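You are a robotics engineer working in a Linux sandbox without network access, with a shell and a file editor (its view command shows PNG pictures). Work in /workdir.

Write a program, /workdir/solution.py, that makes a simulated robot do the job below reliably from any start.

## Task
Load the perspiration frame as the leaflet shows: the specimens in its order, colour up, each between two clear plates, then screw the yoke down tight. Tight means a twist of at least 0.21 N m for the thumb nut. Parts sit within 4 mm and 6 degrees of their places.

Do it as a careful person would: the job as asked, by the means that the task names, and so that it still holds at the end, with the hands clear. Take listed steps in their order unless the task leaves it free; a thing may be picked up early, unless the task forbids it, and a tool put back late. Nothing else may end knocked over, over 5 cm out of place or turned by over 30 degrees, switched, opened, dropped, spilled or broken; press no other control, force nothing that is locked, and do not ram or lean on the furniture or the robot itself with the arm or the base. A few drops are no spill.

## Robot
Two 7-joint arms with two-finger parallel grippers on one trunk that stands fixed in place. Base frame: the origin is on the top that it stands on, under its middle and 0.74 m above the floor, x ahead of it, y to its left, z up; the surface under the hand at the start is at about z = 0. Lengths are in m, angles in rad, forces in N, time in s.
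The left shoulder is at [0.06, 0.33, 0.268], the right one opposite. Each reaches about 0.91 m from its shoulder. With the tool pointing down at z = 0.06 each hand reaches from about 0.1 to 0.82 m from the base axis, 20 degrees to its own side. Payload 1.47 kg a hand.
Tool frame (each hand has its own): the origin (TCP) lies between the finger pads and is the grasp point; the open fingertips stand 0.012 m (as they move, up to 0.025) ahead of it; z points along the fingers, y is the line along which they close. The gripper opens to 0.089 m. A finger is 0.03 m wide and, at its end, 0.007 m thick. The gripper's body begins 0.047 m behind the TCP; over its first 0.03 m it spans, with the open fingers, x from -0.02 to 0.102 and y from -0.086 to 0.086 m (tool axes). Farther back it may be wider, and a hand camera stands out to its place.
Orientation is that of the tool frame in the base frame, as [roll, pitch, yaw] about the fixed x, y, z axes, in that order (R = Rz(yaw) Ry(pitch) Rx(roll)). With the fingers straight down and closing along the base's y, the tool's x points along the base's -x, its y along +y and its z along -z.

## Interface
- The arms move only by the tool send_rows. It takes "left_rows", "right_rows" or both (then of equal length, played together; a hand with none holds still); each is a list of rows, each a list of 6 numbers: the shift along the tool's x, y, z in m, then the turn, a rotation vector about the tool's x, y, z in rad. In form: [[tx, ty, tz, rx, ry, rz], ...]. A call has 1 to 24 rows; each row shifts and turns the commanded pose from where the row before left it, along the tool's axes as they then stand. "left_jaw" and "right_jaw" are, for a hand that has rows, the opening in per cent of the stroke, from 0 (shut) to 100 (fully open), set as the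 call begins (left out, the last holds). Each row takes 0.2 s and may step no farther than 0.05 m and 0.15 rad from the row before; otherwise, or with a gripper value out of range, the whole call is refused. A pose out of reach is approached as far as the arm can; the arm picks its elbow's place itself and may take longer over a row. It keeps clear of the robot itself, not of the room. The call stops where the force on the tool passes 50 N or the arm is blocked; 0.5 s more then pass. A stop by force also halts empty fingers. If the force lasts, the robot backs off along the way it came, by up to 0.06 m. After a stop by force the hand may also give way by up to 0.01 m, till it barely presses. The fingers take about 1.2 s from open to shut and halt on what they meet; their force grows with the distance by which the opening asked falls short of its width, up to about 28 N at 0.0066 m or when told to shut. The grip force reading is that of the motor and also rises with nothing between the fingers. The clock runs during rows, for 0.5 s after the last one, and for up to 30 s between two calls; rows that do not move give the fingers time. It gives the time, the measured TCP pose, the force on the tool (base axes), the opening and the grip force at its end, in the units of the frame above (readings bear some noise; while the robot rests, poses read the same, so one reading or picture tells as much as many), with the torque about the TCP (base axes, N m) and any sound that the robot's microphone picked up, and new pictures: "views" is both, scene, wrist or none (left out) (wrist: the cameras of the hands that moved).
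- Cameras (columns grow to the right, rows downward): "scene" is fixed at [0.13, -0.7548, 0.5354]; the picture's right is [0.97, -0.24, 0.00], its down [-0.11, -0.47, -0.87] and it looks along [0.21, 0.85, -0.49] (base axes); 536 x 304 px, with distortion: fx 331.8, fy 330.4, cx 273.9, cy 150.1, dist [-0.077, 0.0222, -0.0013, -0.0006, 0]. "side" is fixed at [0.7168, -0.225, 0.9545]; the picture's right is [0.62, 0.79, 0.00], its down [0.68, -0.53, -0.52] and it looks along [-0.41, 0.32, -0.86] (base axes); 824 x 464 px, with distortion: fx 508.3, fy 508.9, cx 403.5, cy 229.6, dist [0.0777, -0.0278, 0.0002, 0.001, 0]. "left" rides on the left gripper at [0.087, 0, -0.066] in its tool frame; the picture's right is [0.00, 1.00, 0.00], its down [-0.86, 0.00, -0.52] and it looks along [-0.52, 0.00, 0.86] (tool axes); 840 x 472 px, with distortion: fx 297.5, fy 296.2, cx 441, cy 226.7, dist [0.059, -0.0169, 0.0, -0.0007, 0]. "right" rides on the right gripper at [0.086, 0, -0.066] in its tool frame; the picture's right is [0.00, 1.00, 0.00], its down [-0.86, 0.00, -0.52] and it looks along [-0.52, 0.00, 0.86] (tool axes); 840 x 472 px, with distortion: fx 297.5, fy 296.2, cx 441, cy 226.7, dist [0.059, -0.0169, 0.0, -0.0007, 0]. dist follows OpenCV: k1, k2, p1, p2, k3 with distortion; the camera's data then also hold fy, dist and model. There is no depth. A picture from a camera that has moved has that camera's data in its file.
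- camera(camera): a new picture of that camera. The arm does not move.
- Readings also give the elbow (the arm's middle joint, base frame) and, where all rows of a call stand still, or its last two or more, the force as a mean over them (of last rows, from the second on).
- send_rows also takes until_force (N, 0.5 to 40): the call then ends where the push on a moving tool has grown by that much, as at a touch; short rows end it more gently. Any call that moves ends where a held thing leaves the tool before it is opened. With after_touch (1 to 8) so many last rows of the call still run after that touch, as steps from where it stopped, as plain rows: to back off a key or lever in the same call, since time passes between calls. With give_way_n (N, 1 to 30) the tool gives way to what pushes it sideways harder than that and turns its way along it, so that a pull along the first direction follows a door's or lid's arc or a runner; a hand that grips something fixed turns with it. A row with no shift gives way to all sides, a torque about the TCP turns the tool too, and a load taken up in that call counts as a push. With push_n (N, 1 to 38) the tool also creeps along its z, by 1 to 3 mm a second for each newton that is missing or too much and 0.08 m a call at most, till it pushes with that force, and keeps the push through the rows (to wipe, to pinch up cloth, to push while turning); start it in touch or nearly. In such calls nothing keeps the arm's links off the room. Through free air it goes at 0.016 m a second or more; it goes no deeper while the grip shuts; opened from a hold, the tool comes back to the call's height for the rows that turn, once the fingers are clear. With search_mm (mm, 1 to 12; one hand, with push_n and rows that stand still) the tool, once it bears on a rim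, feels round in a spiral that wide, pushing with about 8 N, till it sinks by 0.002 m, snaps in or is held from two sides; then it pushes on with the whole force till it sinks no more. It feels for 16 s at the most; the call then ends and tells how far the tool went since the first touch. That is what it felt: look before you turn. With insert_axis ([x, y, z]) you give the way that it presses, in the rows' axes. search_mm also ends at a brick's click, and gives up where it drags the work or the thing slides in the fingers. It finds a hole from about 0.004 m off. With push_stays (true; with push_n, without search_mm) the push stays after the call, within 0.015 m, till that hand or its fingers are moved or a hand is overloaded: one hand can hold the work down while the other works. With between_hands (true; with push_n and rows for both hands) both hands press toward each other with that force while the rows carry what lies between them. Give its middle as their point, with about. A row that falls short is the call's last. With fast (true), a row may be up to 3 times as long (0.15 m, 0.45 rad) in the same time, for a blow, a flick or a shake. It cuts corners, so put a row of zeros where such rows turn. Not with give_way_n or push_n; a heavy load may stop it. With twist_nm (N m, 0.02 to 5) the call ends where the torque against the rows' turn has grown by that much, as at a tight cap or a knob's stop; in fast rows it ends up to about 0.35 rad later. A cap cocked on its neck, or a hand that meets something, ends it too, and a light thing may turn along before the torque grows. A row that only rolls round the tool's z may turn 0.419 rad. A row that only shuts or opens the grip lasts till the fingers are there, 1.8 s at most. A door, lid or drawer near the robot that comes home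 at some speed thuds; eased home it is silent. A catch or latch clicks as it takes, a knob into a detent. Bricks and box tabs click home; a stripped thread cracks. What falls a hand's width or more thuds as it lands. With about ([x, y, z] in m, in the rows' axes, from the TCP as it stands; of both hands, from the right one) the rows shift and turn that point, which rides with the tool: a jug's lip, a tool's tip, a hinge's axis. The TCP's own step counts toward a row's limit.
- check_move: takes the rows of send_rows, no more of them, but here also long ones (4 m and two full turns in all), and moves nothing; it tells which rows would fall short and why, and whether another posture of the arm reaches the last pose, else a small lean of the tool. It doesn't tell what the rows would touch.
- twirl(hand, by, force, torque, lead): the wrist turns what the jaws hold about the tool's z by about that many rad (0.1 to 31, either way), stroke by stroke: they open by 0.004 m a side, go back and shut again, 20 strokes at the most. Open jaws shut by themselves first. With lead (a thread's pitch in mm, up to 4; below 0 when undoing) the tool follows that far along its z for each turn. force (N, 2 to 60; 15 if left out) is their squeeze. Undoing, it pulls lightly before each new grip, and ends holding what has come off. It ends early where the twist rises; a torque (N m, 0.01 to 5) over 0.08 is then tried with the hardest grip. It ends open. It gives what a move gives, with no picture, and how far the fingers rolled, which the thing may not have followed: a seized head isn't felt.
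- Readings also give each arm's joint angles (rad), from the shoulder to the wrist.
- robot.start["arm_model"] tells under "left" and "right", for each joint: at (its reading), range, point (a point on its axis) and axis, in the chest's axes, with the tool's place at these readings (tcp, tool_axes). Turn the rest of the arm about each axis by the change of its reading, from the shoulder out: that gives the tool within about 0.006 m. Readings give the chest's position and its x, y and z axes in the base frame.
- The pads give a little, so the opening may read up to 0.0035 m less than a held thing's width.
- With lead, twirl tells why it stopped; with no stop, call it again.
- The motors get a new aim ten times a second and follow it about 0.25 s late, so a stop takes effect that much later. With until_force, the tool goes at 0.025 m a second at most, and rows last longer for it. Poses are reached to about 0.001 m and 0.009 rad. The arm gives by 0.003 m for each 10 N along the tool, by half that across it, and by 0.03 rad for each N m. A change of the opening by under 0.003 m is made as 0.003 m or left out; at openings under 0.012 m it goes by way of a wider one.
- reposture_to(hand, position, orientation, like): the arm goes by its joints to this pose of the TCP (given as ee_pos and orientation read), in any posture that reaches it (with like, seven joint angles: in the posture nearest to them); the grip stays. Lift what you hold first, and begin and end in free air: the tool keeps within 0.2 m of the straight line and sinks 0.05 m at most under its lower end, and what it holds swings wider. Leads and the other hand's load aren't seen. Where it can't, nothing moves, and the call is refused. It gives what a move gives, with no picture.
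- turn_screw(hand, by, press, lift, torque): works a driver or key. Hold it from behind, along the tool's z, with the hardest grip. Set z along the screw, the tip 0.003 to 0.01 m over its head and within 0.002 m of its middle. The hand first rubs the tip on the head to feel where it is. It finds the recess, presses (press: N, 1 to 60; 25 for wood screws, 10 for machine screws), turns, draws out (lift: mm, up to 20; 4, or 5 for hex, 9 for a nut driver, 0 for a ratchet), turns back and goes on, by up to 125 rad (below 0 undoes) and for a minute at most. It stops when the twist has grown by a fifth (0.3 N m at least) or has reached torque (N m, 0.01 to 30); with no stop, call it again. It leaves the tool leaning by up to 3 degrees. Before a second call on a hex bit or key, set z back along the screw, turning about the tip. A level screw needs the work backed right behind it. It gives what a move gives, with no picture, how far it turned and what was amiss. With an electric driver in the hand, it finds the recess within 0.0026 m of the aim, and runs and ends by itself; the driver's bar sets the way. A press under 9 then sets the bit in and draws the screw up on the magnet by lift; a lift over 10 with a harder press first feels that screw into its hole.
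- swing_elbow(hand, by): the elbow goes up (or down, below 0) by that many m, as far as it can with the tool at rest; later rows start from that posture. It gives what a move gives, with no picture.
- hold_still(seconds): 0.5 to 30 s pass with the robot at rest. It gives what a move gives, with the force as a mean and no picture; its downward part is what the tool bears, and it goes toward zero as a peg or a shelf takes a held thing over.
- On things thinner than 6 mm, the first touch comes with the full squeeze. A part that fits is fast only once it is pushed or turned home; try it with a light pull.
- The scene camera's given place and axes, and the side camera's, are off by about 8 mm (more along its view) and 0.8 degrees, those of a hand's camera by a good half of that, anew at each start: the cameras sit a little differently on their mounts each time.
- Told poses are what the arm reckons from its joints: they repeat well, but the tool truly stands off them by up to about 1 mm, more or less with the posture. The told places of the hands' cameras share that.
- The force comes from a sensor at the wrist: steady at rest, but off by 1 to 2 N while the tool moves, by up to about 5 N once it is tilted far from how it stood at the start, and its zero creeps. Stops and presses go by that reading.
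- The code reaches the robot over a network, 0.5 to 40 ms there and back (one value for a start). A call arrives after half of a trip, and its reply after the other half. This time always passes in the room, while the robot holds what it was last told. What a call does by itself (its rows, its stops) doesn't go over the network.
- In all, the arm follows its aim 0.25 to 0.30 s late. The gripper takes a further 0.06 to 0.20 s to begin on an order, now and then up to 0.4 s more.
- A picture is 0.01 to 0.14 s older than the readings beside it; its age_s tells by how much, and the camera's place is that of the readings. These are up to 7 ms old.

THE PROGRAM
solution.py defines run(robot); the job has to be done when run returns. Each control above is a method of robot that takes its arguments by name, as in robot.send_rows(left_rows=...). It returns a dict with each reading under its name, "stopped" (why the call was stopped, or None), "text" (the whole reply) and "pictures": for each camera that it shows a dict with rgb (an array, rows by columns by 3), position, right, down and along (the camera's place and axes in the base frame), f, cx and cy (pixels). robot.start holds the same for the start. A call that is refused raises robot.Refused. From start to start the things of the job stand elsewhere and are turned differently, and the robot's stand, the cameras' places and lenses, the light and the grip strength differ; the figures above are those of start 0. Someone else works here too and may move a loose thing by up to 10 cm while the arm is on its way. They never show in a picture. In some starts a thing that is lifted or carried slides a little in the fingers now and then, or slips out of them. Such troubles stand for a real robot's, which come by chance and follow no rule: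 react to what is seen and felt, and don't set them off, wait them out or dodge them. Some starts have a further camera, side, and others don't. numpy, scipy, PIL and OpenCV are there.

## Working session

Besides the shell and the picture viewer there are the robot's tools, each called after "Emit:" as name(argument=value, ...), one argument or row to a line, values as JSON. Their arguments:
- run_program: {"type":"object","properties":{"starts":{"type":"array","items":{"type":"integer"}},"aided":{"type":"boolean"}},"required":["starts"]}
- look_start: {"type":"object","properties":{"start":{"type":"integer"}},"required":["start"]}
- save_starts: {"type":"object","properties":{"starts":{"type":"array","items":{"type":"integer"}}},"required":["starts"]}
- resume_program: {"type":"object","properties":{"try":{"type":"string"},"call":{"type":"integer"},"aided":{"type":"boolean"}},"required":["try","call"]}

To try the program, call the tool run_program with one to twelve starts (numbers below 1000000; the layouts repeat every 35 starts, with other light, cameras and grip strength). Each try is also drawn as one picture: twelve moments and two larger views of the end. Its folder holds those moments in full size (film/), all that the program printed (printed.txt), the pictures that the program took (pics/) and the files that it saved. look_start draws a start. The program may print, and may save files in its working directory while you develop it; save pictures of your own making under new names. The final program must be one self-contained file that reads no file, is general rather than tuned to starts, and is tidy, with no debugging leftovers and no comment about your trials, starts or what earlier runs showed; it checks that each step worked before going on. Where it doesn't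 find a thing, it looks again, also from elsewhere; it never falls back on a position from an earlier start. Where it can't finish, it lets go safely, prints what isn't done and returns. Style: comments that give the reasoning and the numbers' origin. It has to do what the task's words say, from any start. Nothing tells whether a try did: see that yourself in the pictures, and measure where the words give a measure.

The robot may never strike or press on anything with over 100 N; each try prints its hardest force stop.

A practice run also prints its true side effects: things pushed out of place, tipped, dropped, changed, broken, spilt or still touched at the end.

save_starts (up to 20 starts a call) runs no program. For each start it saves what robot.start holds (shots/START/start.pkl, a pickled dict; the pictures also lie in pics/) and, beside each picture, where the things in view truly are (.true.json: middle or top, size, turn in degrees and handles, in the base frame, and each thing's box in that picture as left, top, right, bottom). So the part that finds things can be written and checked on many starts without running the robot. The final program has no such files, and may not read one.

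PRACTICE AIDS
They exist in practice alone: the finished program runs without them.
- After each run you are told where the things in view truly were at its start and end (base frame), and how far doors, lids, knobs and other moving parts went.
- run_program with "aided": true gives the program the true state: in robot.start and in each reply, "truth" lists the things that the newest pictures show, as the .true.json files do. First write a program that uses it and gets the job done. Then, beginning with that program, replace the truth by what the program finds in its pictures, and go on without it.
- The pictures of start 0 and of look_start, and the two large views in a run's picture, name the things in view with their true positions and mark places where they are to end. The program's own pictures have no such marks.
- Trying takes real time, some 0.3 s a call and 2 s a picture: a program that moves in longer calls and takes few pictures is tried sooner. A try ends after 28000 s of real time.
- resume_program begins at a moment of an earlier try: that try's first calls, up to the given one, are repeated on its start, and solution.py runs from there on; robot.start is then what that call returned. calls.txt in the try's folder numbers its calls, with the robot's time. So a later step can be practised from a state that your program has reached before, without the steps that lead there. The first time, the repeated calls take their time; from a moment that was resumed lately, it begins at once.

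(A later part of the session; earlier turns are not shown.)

```bash
cd /workdir && ls && wc -l dev/*.py && cat dev/p1_core.py
```

```text
__pycache__
dev
pics
runs
shots
solution.py
start0
tools
view
    31 dev/_resume.py
    17 dev/ex1.py
    23 dev/ex2.py
    24 dev/ex3.py
    21 dev/ex4.py
    25 dev/ex5.py
    15 dev/ex6.py
    17 dev/ex7.py
    41 dev/geo.py
    28 dev/geo1.py
    15 dev/geo2.py
    15 dev/geo3.py
    64 dev/hook.py
    46 dev/lib0.py
     7 dev/main_dev.py
    21 dev/offline.py
   582 dev/p1_core.py
    62 dev/p2a_view.py
   233 dev/p2b_find.py
   153 dev/p2c_fit.py
   611 dev/p3_job.py
    12 dev/r1.py
     8 dev/r2.py
    20 dev/r3.py
    14 dev/r4.py
    22 dev/r5.py
     5 dev/r6.py
    28 dev/r7.py
     6 dev/resume.py
    31 dev/t_bundle.py
    17 dev/t_cal.py
    38 dev/t_eval.py
    37 dev/t_find.py
    20 dev/t_fit.py
    30 dev/t_fit2.py
    17 dev/t_leaf.py
     7 dev/t_map.py
    12 dev/t_nut.py
    29 dev/t_plan.py
    37 dev/t_prof.py
    24 dev/t_prof2.py
    27 dev/t_show.py
  2492 total
"""Load a perspiration frame as its leaflet shows and screw the yoke down.

The hand cameras find the parts and read the leaflet. Each part is pinched across its width,
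measured again in the fingers just above the frame, and lowered until it is felt to seat.
Lengths are in m, angles in rad, forces in N; poses are 4 x 4 matrices in the base frame.
"""
import itertools
from dataclasses import dataclass

import cv2
import numpy as np
from scipy.optimize import least_squares
from scipy.spatial.transform import Rotation

# ----------------------------------------------------------------------------------------------
# The kit's dimensions. A part's origin is the middle of its underside, its x runs along it.
# ----------------------------------------------------------------------------------------------
RACK_TOP = 0.012                       # rails on which plates and specimens wait
STUD_X, STUD_TOP = 0.0625, 0.090       # the two studs; a plate has 1 mm of play at each
PIN_X, PIN_Y, PIN_TOP = 0.040, 0.0325, 0.060     # the four guide pins, with as much play
LEAFLET_WIDTH, LEAFLET_HEIGHT = 0.42, 0.265
LEAFLET_LEAN = np.radians(30)          # backward from its foot edge
WALL = 0.23                            # behind that edge: its 0.19 m stand and the top's rim


@dataclass(frozen=True)
class Kind:
    name: str
    length: float
    width: float
    thickness: float        # up to the face whose outline is seen
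    rest: float             # the height of its underside where it waits
    hue: float = None       # in degrees, against the grey top; None for bare metal
    chamfer: float = 0.0007


FRAME = Kind("frame", 0.170, 0.090, 0.014, 0.0)
PLATE = Kind("clear plate", 0.115, 0.058, 0.005, RACK_TOP, 190, 0.0004)
SPECIMENS = [Kind(f"{colour} specimen", 0.100, 0.040, 0.0024, RACK_TOP, angle, 0.0)
             for colour, angle in (("red", 1), ("yellow", 51), ("green", 130), ("blue", 226))]
PRESSURE_PLATE = Kind("pressure plate", 0.115, 0.058, 0.006, RACK_TOP, None, 0.0004)
YOKE = Kind("yoke", 0.158, 0.026, 0.008, 0.0, 207, 0.0004)
NUT = Kind("thumb nut", 0.030, 0.030, 0.016, 0.0, 48)
KIT = {FRAME: 1, PLATE: 5, **dict.fromkeys(SPECIMENS, 1), PRESSURE_PLATE: 1, YOKE: 1, NUT: 2}
BOSS_X, BOSS_TOP = 0.033, 0.022        # the pressure plate's two black spring bosses
NUT_BORE, YOKE_BORE = 0.0085, 0.010
PITCH, LEAD_IN = 0.00125, 0.004        # M8; a nut sinks that far before its thread bears
NUT_HUB = 0.005                        # the height of the boss under a nut's knurled head

# The robot's figures, from its data sheet.
STROKE = 0.0889
ROW_STEP, ROW_TURN, MAX_ROWS = 0.045, 0.135, 24     # a tenth under the limits of a row
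STILL = [0.0] * 6
TRAVEL_Z = 0.14                        # fingertips and load then pass 25 mm over the studs


class Trouble(Exception):
    """A step that could not be done."""


class NoWay(Trouble):
    """An arm can't get to a pose."""


class Dropped(Trouble):
    """The fingers have lost their part."""


# ----------------------------------------------------------------------------------------------
# Poses
# ----------------------------------------------------------------------------------------------
def rotation(vector):
    return cv2.Rodrigues(np.asarray(vector, float))[0]


def rotation_vector(matrix):
    return Rotation.from_matrix(matrix).as_rotvec()


def make_pose(position=(0, 0, 0), matrix=None):
    pose = np.eye(4)
    pose[:3, 3] = position
    if matrix is not None:
        pose[:3, :3] = matrix
    return pose


def flat_pose(x, y, z, yaw):
    return make_pose((x, y, z), rotation((0, 0, yaw)))


def nudge(change):
    """The pose of a small shift (first three numbers) and turn (last three)."""
    return make_pose(change[:3], rotation(change[3:6]))


def inverse(pose):
    return make_pose(-pose[:3, :3].T @ pose[:3, 3], pose[:3, :3].T)


def apply(pose, points):
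    return np.asarray(points) @ pose[:3, :3].T + pose[:3, 3]


def shifted(pose, x=0.0, y=0.0, z=0.0):
    return make_pose(pose[:3, 3] + (x, y, z), pose[:3, :3])


def at_height(pose, z):
    return shifted(pose, z=z - pose[2, 3])


def heading(pose):
    """The yaw of a part, or of a hand (the way its camera faces), read from the y axis."""
    return np.arctan2(-pose[0, 1], pose[1, 1])


def wrap(angle):
    return (angle + np.pi) % (2 * np.pi) - np.pi


FINGERS_DOWN = make_pose(matrix=np.diag([-1.0, 1.0, -1.0]))


def hand_pose(x, y, z, yaw, lean=0.0):
    """Fingers down, the camera facing along yaw; a lean swings the fingertips that way."""
    return flat_pose(x, y, z, yaw) @ nudge((0, 0, 0, 0, -lean, 0)) @ FINGERS_DOWN


def between(start, end, step, turn):
    """Poses at even steps along the straight way from start (left out) to end."""
    shift = end[:3, 3] - start[:3, 3]
    swing = rotation_vector(start[:3, :3].T @ end[:3, :3])
    count = max(1, int(np.ceil(max(np.linalg.norm(shift) / step, np.linalg.norm(swing) / turn))))
    return [make_pose(start[:3, 3] + shift * k, start[:3, :3] @ rotation(swing * k))
            for k in np.arange(1, count + 1) / count]


def subdivide(start, poses, step, turn):
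    return [p for a, b in zip([start] + poses, poses) for p in between(a, b, step, turn)]


def as_rows(start, poses):
    steps = [inverse(a) @ b for a, b in zip([start] + poses, poses)]
    return [s[:3, 3].tolist() + rotation_vector(s[:3, :3]).tolist() for s in steps]


def fingertip(gap):
    """How far the fingertips stand ahead of the TCP. They ride on 55 mm links, which gives
    the data sheet's 12 mm when open and its 25 mm at the most."""
    across = 0.0355 - (STROKE - gap) / 2
    return np.sqrt(0.055 ** 2 - across ** 2) - 0.030


def hand_balls(tool, gap, load=None):
    """Balls (x, y, z, radius) that cover the hand with its camera, and the ends of a load."""
    balls = [(0, 0, -0.11, 0.05), (0, 0, -0.07, 0.035), (0.087, 0, -0.074, 0.024),
             (0.062, 0, -0.105, 0.022), (-0.052, 0, -0.09, 0.025)]
    for side in (1, -1):
        balls += [(0, side * (gap / 2 + 0.006), 0.004, 0.017),
                  (0, side * (gap / 2 + 0.014), -0.03, 0.022),
                  (0, side * (gap / 2 + 0.016), -0.06, 0.026)]
        if load:
            balls.append((side * (load.length - load.width) / 2, 0, 0.02, load.width / 2))
    balls = np.array(balls)
    return np.c_[apply(tool, balls[:, :3]), balls[:, 3]]


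# ----------------------------------------------------------------------------------------------
# One arm: its readings, its kinematics and its plain moves
# ----------------------------------------------------------------------------------------------
class Arm:
    def __init__(self, robot, readings, side):
        self.robot, self.readings, self.side = robot, readings, side
        self.outward = 1 if side == "left" else -1
        model = robot.start["arm_model"][side]
        chest = make_pose(robot.start["chest position"], np.array(robot.start["chest axes"]).T)
        self.points = apply(chest, model["point"])
        self.axes = np.array(model["axis"]) @ chest[:3, :3].T
        self.axes /= np.linalg.norm(self.axes, axis=1, keepdims=True)
        self.zero = np.array(model["at"])
        self.tool = chest @ make_pose(model["tcp"], np.array(model["tool_axes"]).T)
        self.low, self.high = np.array(model["range"]).T
        self.shoulder = self.points[0]
        picture = robot.start["pictures"][side]
        axes = np.array([picture[name] for name in ("right", "down", "along")]).T
        camera = make_pose(picture["position"], Rotation.from_matrix(axes).as_matrix())
        self.mount = inverse(self.pose) @ camera     # as told; calibrating corrects it
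        self.calibrated = False
        self.cast = np.zeros(3)                      # the camera's tint on the grey top
        self.load = None                             # the kind of part in the fingers
        self.target = self.pose                      # where the next rows will start from

    @property
    def pose(self):
        turn = Rotation.from_euler("xyz", self.readings[self.side + "_orientation"])
        return make_pose(self.readings[self.side + "_ee_pos"], turn.as_matrix())

    @property
    def joints(self):
        return np.array(self.readings[self.side + "_joint angles"])

    @property
    def gap(self):
        return self.readings[self.side + "_finger_gap"]

    @property
    def force(self):
        return np.array(self.readings[self.side + "_ft_force"])

    @property
    def torque(self):
        return np.array(self.readings[self.side + "_torque"])

    def polar(self, point):
        """Distance and bearing of a point from the shoulder's upright axis."""
        x, y = point[:2] - self.shoulder[:2]
        return np.hypot(x, y), np.arctan2(y, x)

    def around(self, radius, bearing):
        return self.shoulder[:2] + radius * np.array([np.cos(bearing), np.sin(bearing)])

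    def forward(self, joints):
        """The joints' points and axes, and the tool's pose, at these joint angles."""
        turn, shift = np.eye(3), np.zeros(3)
        points, axes = np.empty((7, 3)), np.empty((7, 3))
        for i, angle in enumerate(joints - self.zero):
            points[i], axes[i] = turn @ self.points[i] + shift, turn @ self.axes[i]
            turn = turn @ rotation(self.axes[i] * angle)
            shift = points[i] - turn @ self.points[i]
        return points, axes, make_pose(shift, turn) @ self.tool

    def solve(self, pose, joints, rounds=12, locked=None):
        """Joint angles near the given ones that reach the pose (damped least squares), or None.
        A joint may be locked; if none is, one that comes to the end of its range stays there."""
        joints, free = np.array(joints, float), np.arange(7) != locked
        for _ in range(rounds):
            points, axes, tool = self.forward(joints)
            miss = np.r_[pose[:3, 3] - tool[:3, 3],
                         0.3 * rotation_vector(pose[:3, :3] @ tool[:3, :3].T)]
            if np.linalg.norm(miss) < 0.001:
                return joints
            jacobian = np.vstack([np.cross(axes, tool[:3, 3] - points).T, 0.3 * axes.T]) * free
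            step = jacobian.T @ np.linalg.solve(jacobian @ jacobian.T + 1e-4 * np.eye(6), miss)
            joints += step / max(1.0, np.abs(step).max() / 0.4)
            if locked is None:
                free &= (self.low < joints) & (joints < self.high)
                joints = joints.clip(self.low, self.high)
        return None

    def follow(self, joints, poses):
        """The postures that the arm takes along a string of poses, or None."""
        postures = []
        for pose in subdivide(self.forward(joints)[2], poses, 0.04, 0.3):
            joints = self.solve(pose, joints)
            if joints is None:
                return None
            postures.append(joints)
        return postures

    def slack(self, joints):
        """How far the joint nearest to an end of its range is from it."""
        return min((joints - self.low).min(), (self.high - joints).min())

    def postures(self, pose):
        """Postures that reach a pose, told apart by the forearm's roll: the wrist plain, with
        the elbow upright or swung to either side, or the wrist turned over, which lets the
        hand come close to its own column."""
        radius, bearing = self.polar(pose[:3, 3])
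        stretch = np.interp(radius, (0.2, 0.7), (0.0, 1.0))
        found = []
        for roll in (0.0, 0.4, -0.4, 0.9, -0.9, 2.6, -2.6, 2.3, -2.3):
            over = abs(roll) > 2
            for swing in (1.3, -1.3) if over else (roll,):
                lean = 0.4 * np.sign(swing * roll) if over else 1.8 * stretch - 0.6
                seed = np.array([-self.outward * bearing - swing * (1 if over else 0.5), lean,
                                 swing, 2.8 - 2.2 * stretch, roll, -0.7 if over else 0.9, 0.0])
                points, axes, tool = self.forward(seed)
                seed[6] = wrap(heading(pose) - heading(tool)) * np.sign(axes[6, 2])
                joints = self.solve(pose, seed, rounds=30, locked=4)
                if joints is None:
                    continue
                joints[[0, 2, 6]] = wrap(joints[[0, 2, 6]])
                if self.slack(joints) > 0.05 and all(np.abs(joints - f).max() > 0.1 for f in found):
                    found.append(joints)
        return found

    def through(self, poses):
        """Strings of postures along the poses, spreading from the one nearest to the column,
        where the choice is narrowest."""
        first = int(np.argmin([self.polar(p[:3, 3])[0] + 0.1 * p[2, 3] for p in poses]))
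        for joints in self.postures(poses[first]):
            back, on = self.follow(joints, poses[first::-1]), self.follow(joints, poses[first:])
            if back and on:
                yield back[::-1] + on

    def balls(self, joints, gap):
        """Balls that cover the links, and those that cover the hand."""
        points, axes, tool = self.forward(joints)
        elbow, wrist, flange = points[3], points[4], points[6]
        forearm = wrist - 0.26 * axes[4] * np.sign(axes[4] @ (wrist - elbow))
        chain = [((self.shoulder + points[2]) / 2, 0.07), (points[2], 0.07), (elbow, 0.085),
                 (forearm, 0.06), ((2 * forearm + wrist) / 3, 0.055),
                 ((forearm + 2 * wrist) / 3, 0.055), (wrist, 0.07),
                 (flange - 0.08 * tool[:3, 2], 0.05), (flange, 0.045)]
        return np.array([np.r_[p, r] for p, r in chain]), hand_balls(tool, gap, self.load)

    def call(self, control, **arguments):
        """Give an order, keep its readings and return why it stopped, if it did."""
        reply = getattr(self.robot, control)(**arguments)
        self.readings.update(reply)
        if reply["stopped"] or control != "send_rows" or "push_n" in arguments:
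            self.target = self.pose
        if self.load and "left the tool" in (reply["stopped"] or ""):
            raise Dropped(f"the {self.load.name} has slipped out of the fingers")
        return reply["stopped"]

    def send(self, rows, gap=None, **options):
        if gap is not None:
            options[self.side + "_jaw"] = float(np.clip(100 * gap / STROKE, 0, 100))
        for first in range(0, len(rows), MAX_ROWS):
            options[self.side + "_rows"] = rows[first:first + MAX_ROWS]
            stopped = self.call("send_rows", **options)
            if stopped:
                return stopped
        return None

    def move(self, poses, step=ROW_STEP, **options):
        """Go straight from pose to pose. The arm follows 0.3 s late and pictures are up to
        0.14 s old, so two still rows end the move."""
        start = self.target
        rows = as_rows(start, subdivide(start, poses, step, ROW_TURN))
        stopped = self.send(rows + [STILL] * 2, **options)
        if not stopped:
            # Rows go on from the commanded pose, round which the joints stick by half a
            # millimetre. Over short moves the readings are averaged to know that pose.
            miss = inverse(poses[-1]) @ self.pose
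            miss = np.r_[miss[:3, 3], rotation_vector(miss[:3, :3])]
            way = np.linalg.norm(self.pose[:3, 3] - start[:3, 3]) + 10 * np.linalg.norm(miss[:3])
            self.target = poses[-1] @ nudge(min(1, 0.15 + way / 0.04) * miss)
        return stopped

    def feel_down(self, goal, step, up=(0, 0, 1)):
        """Go down to a pose, or until something is touched; returns whether it was. The force
        reads up to 2 N off in motion, so a touch counts when a second try gets no farther."""
        height = lambda: (self.pose - goal)[:3, 3] @ up
        for _ in range(5):
            before = height()
            line = [shifted(goal, *np.multiply(up, max(before - 0.0005, 0))), goal]
            if not self.move(line, step=step, until_force=3.5):
                return False
            if height() > before - 0.0006:
                break
        return True

    def set_gap(self, gap):
        return self.send([STILL], gap=gap)

    def holds(self, kind):
        """The pads give a little, so the opening may read 3.5 mm under a part's width."""
        return -0.0045 < self.gap - kind.width < 0.002

    def twirl(self, angle, torque):
        """Screw on what is between the fingers. Returns whether the twist rose to torque."""
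        stopped = self.call("twirl", hand=self.side, by=float(angle), lead=1000 * PITCH,
                            torque=torque)
        return "torque asked" in (stopped or "")

    def swing_to(self, joints):
        """Go to a posture by the joints."""
        pose = self.forward(joints)[2]
        angles = Rotation.from_matrix(pose[:3, :3]).as_euler("xyz")
        stopped = self.call("reposture_to", hand=self.side, position=pose[:3, 3].tolist(),
                            orientation=angles.tolist(), like=joints.tolist())
        if stopped:
            raise Trouble(stopped)

    def accepts(self, poses):
        """Whether the robot's own check finds the whole way in reach and clear of itself."""
        rows = as_rows(self.pose, poses)
        reply = self.robot.check_move(**{self.side + "_rows": rows})
        return "fall short" not in reply["text"]


# ----------------------------------------------------------------------------------------------
# Finding ways that keep clear of the room
# ----------------------------------------------------------------------------------------------
def rod_clearance(balls, start, end, radius):
    start, along = np.asarray(start, float), np.subtract(end, start)
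    share = np.clip((balls[:, :3] - start) @ along / (along @ along), 0, 1)
    distance = np.linalg.norm(balls[:, :3] - start - share[:, None] * along, axis=1)
    return (distance - balls[:, 3] - radius).min()


class Pilot:
    """Plans the arms' ways. The robot keeps clear of itself, but knows nothing of the room."""

    def __init__(self, robot):
        self.robot = robot
        readings = dict(robot.start)
        self.arms = [Arm(robot, readings, side) for side in ("left", "right")]
        self.leaflet = None     # origin in the middle of its foot edge, x pointing behind it
        self.wall = None        # its distance from that edge

    def set_room(self, leaflet):
        """The wall can't be nearer to a shoulder than the 0.13 m that its arm takes up."""
        self.leaflet = leaflet
        shoulders = apply(inverse(leaflet), [arm.shoulder for arm in self.arms])
        self.wall = max(WALL, shoulders[:, 0].max() + 0.13)

    def other(self, arm):
        return self.arms[arm is self.arms[0]]

    def room_clearance(self, links, hand):
        """The least distance of the arm from the top, the leaflet and the wall behind that."""
        least = (links[:, 2] - links[:, 3]).min()
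        if self.leaflet is not None:
            balls = np.vstack([links, hand])
            x, y, z = apply(inverse(self.leaflet), balls[:, :3]).T
            before = z * np.sin(LEAFLET_LEAN) - x * np.cos(LEAFLET_LEAN)
            outside = np.maximum.reduce([before, z - LEAFLET_HEIGHT, -x])
            beside = np.abs(y) - LEAFLET_WIDTH / 2
            wedge = np.hypot(np.maximum(outside, 0), np.maximum(beside, 0))
            least = min(least, (wedge - balls[:, 3]).min(), (self.wall - x - balls[:, 3]).min())
        return least

    def own_clearance(self, arm, links, hand, other):
        """A rough measure of the room that the robot's own check will find: from the arm's
        column, the mast between the arms, and the other arm with its column."""
        column = rod_clearance(hand, np.r_[arm.shoulder[:2], 0], arm.shoulder, 0.066)
        folded = np.linalg.norm(links[6, :3] - arm.shoulder) - 0.138
        balls = np.vstack([links, hand])
        mast = rod_clearance(balls, (0, 0, 0), (-0.1, 0, 0.9), 0.05)
        shoulder = self.other(arm).shoulder
        apart = np.linalg.norm(balls[:, None, :3] - other[:, :3], axis=2) - other[:, 3]
        return min(column, folded, mast, (apart.min(1) - balls[:, 3]).min() - 0.01,
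                   rod_clearance(balls, np.r_[shoulder[:2], 0], shoulder, 0.07))

    def judge(self, arm, postures, gap, alone=False):
        """What it costs to go through these postures; infinite if they won't do."""
        if postures is None:
            return np.inf
        slack = min(arm.slack(q) for q in postures)
        room = own = np.inf
        other = np.vstack(self.other(arm).balls(self.other(arm).joints, STROKE))
        other = other[:1] if alone else other
        for joints in postures:
            links, hand = arm.balls(joints, gap)
            room = min(room, self.room_clearance(links, hand))
            own = min(own, self.own_clearance(arm, links, hand, other))
        if room < 0.002 or own < -0.02:
            return np.inf
        travel = np.abs(np.diff(postures, axis=0)).sum()
        return (0.1 * travel + 4 * max(0, 0.4 - slack) + 3 * (slack < 0.02) + 60 * max(0, 0.025 - room)
                + 100 * max(0, 0.01 - own))

    def routes(self, arm, goal):
        """Ways to a goal: low or over the leaflet, straight or round the shoulder, and with
        the wrist turning either way."""
        start = arm.pose
        turn = wrap(heading(goal) - heading(start))
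        (r0, a0), (r1, a1) = arm.polar(start[:3, 3]), arm.polar(goal[:3, 3])
        upright = [rotation((0, 0, -heading(p))) @ p[:3, :3] for p in (start, goal)]
        tilt = rotation_vector(upright[0].T @ upright[1])
        for floor in (TRAVEL_Z, 0.22, 0.34):
            z0, z1 = max(floor, start[2, 3]), max(floor, goal[2, 3])
            for swing, bent in itertools.product((turn, turn - np.copysign(2 * np.pi, turn)),
                                                 (False, True)):
                route = [at_height(start, z0)]
                for k in np.arange(1, 7) / 6:
                    place = start[:2, 3] + k * (goal[:2, 3] - start[:2, 3])
                    if bent:
                        radius = max(r0 + k * (r1 - r0), 0.24 if k < 1 else 0)
                        place = arm.around(radius, a0 + k * (a1 - a0))
                    matrix = (rotation((0, 0, heading(start) + k * swing)) @ upright[0]
                              @ rotation(k * tilt))
                    route.append(make_pose(np.r_[place, z0 + k * (z1 - z0)], matrix))
                yield floor, route + [goal]

    def by_rows(self, arm, options, gap):
        """Reach the first pose of the best option without a change of posture."""
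        ranked = []
        for index, poses in enumerate(options):
            lowest = np.inf
            for floor, route in self.routes(arm, poses[0]):
                if floor > lowest:
                    break
                cost = self.judge(arm, arm.follow(arm.joints, route + poses[1:]), gap)
                if cost < np.inf:
                    ranked.append((cost + 0.05 * index, index, route))
                if cost < 1.5:
                    lowest = floor
        for _, index, route in sorted(ranked, key=lambda entry: entry[0])[:6]:
            if arm.accepts(route + options[index][1:]):
                return index, route
        return None, None

    def stages(self, arm, pose):
        """Free places near the arm's column, where it can change its posture."""
        bearing = arm.polar(pose[:3, 3])[1]
        for aside in (0.0, 0.5, -0.5, 1.0, -1.0):
            place = arm.around(0.27, bearing + aside)
            yield hand_pose(*place, 0.23, heading(pose) + aside)

    def new_postures(self, arm, options, gap):
        """Postures at a stage from which an option can be done, the best first."""
        ranked = []
        for index, poses in enumerate(options):
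            lift = at_height(poses[0], max(poses[0][2, 3], TRAVEL_Z))
            for postures in arm.through(poses):
                work = self.judge(arm, postures, gap) + 0.05 * index
                for number, stage in enumerate(self.stages(arm, poses[0]) if work < np.inf else []):
                    back = arm.follow(postures[0], [lift, stage])
                    cost = self.judge(arm, back, gap)
                    if cost < np.inf:
                        cost += work + 0.3 * number + 0.15 * np.abs(back[-1] - arm.joints)[:6].sum()
                        ranked.append((cost, stage, back[-1]))
                        break
        distinct_ones = []
        for _, stage, joints in sorted(ranked, key=lambda entry: entry[0]):
            if all(np.abs(joints - other).max() > 0.5 for _, other in distinct_ones):
                distinct_ones.append((stage, joints))
        return distinct_ones

    def in_reach(self, arm, options, gap):
        """Whether some posture does one of the options, wherever the other arm is now."""
        return any(self.judge(arm, postures, gap, alone=True) < np.inf
                   for poses in options for postures in arm.through(poses))

    def change_posture(self, arm, stage, joints, gap):
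        """Swing by the joints to a posture at a stage, from a stage, if that is clear."""
        near = [[s] for s in self.stages(arm, make_pose(stage[:3, 3], arm.pose[:3, :3]))]
        _, route = self.by_rows(arm, near[:3], gap)
        if route is None:
            route = [at_height(arm.pose, max(arm.pose[2, 3], 0.23))]
        self.run(arm, route)
        swing = np.linspace(arm.joints, joints, 12)
        if min(self.room_clearance(*arm.balls(q, gap)) for q in swing) < 0.01:
            return False
        try:
            arm.swing_to(joints)
        except self.robot.Refused:
            return False
        return True

    @staticmethod
    def run(arm, route, **options):
        stopped = arm.move(route, **options)
        if stopped:
            raise Trouble(stopped)

    def go(self, arm, options, gap=None):
        """Bring the hand to the first pose of one of the options (each a list of poses), such
        that the rest can follow in straight lines. Returns which option it took."""
        width = arm.gap if gap is None else gap
        index, route = self.by_rows(arm, options, width)
        if route is None:
            for stage, joints in self.new_postures(arm, options, width)[:5]:
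                log('  reposture', arm.side, joints)  #DBG
                if self.change_posture(arm, stage, joints, width):
                    index, route = self.by_rows(arm, options, width)
                    if route is not None:
                        break
        if route is None:
            raise NoWay(f"the {arm.side} hand finds no way there")
        self.run(arm, route, gap=gap)
        return index

    def park(self, arm):
        """Take an arm off to its own side or, where a wall is there, up along the wall."""
        radius, bearing = arm.polar(arm.pose[:3, 3])
        facing = heading(arm.pose) - bearing
        for far, aside, z in ((0.38, 1.1, 0.24), (0.36, 0.9, 0.24), (0.42, 0.0, 0.46)):
            place = arm.around(far, arm.outward * aside)
            if np.linalg.norm(arm.pose[:3, 3] - np.r_[place, z]) < 0.02:
                return
            options = [[hand_pose(*place, z, facing + arm.outward * aside + turn)]
                       for turn in (0, 0.8, -0.8, 1.6, -1.6)]
            _, route = self.by_rows(arm, options, arm.gap)
            if route is not None:
                self.run(arm, route)
                return
```

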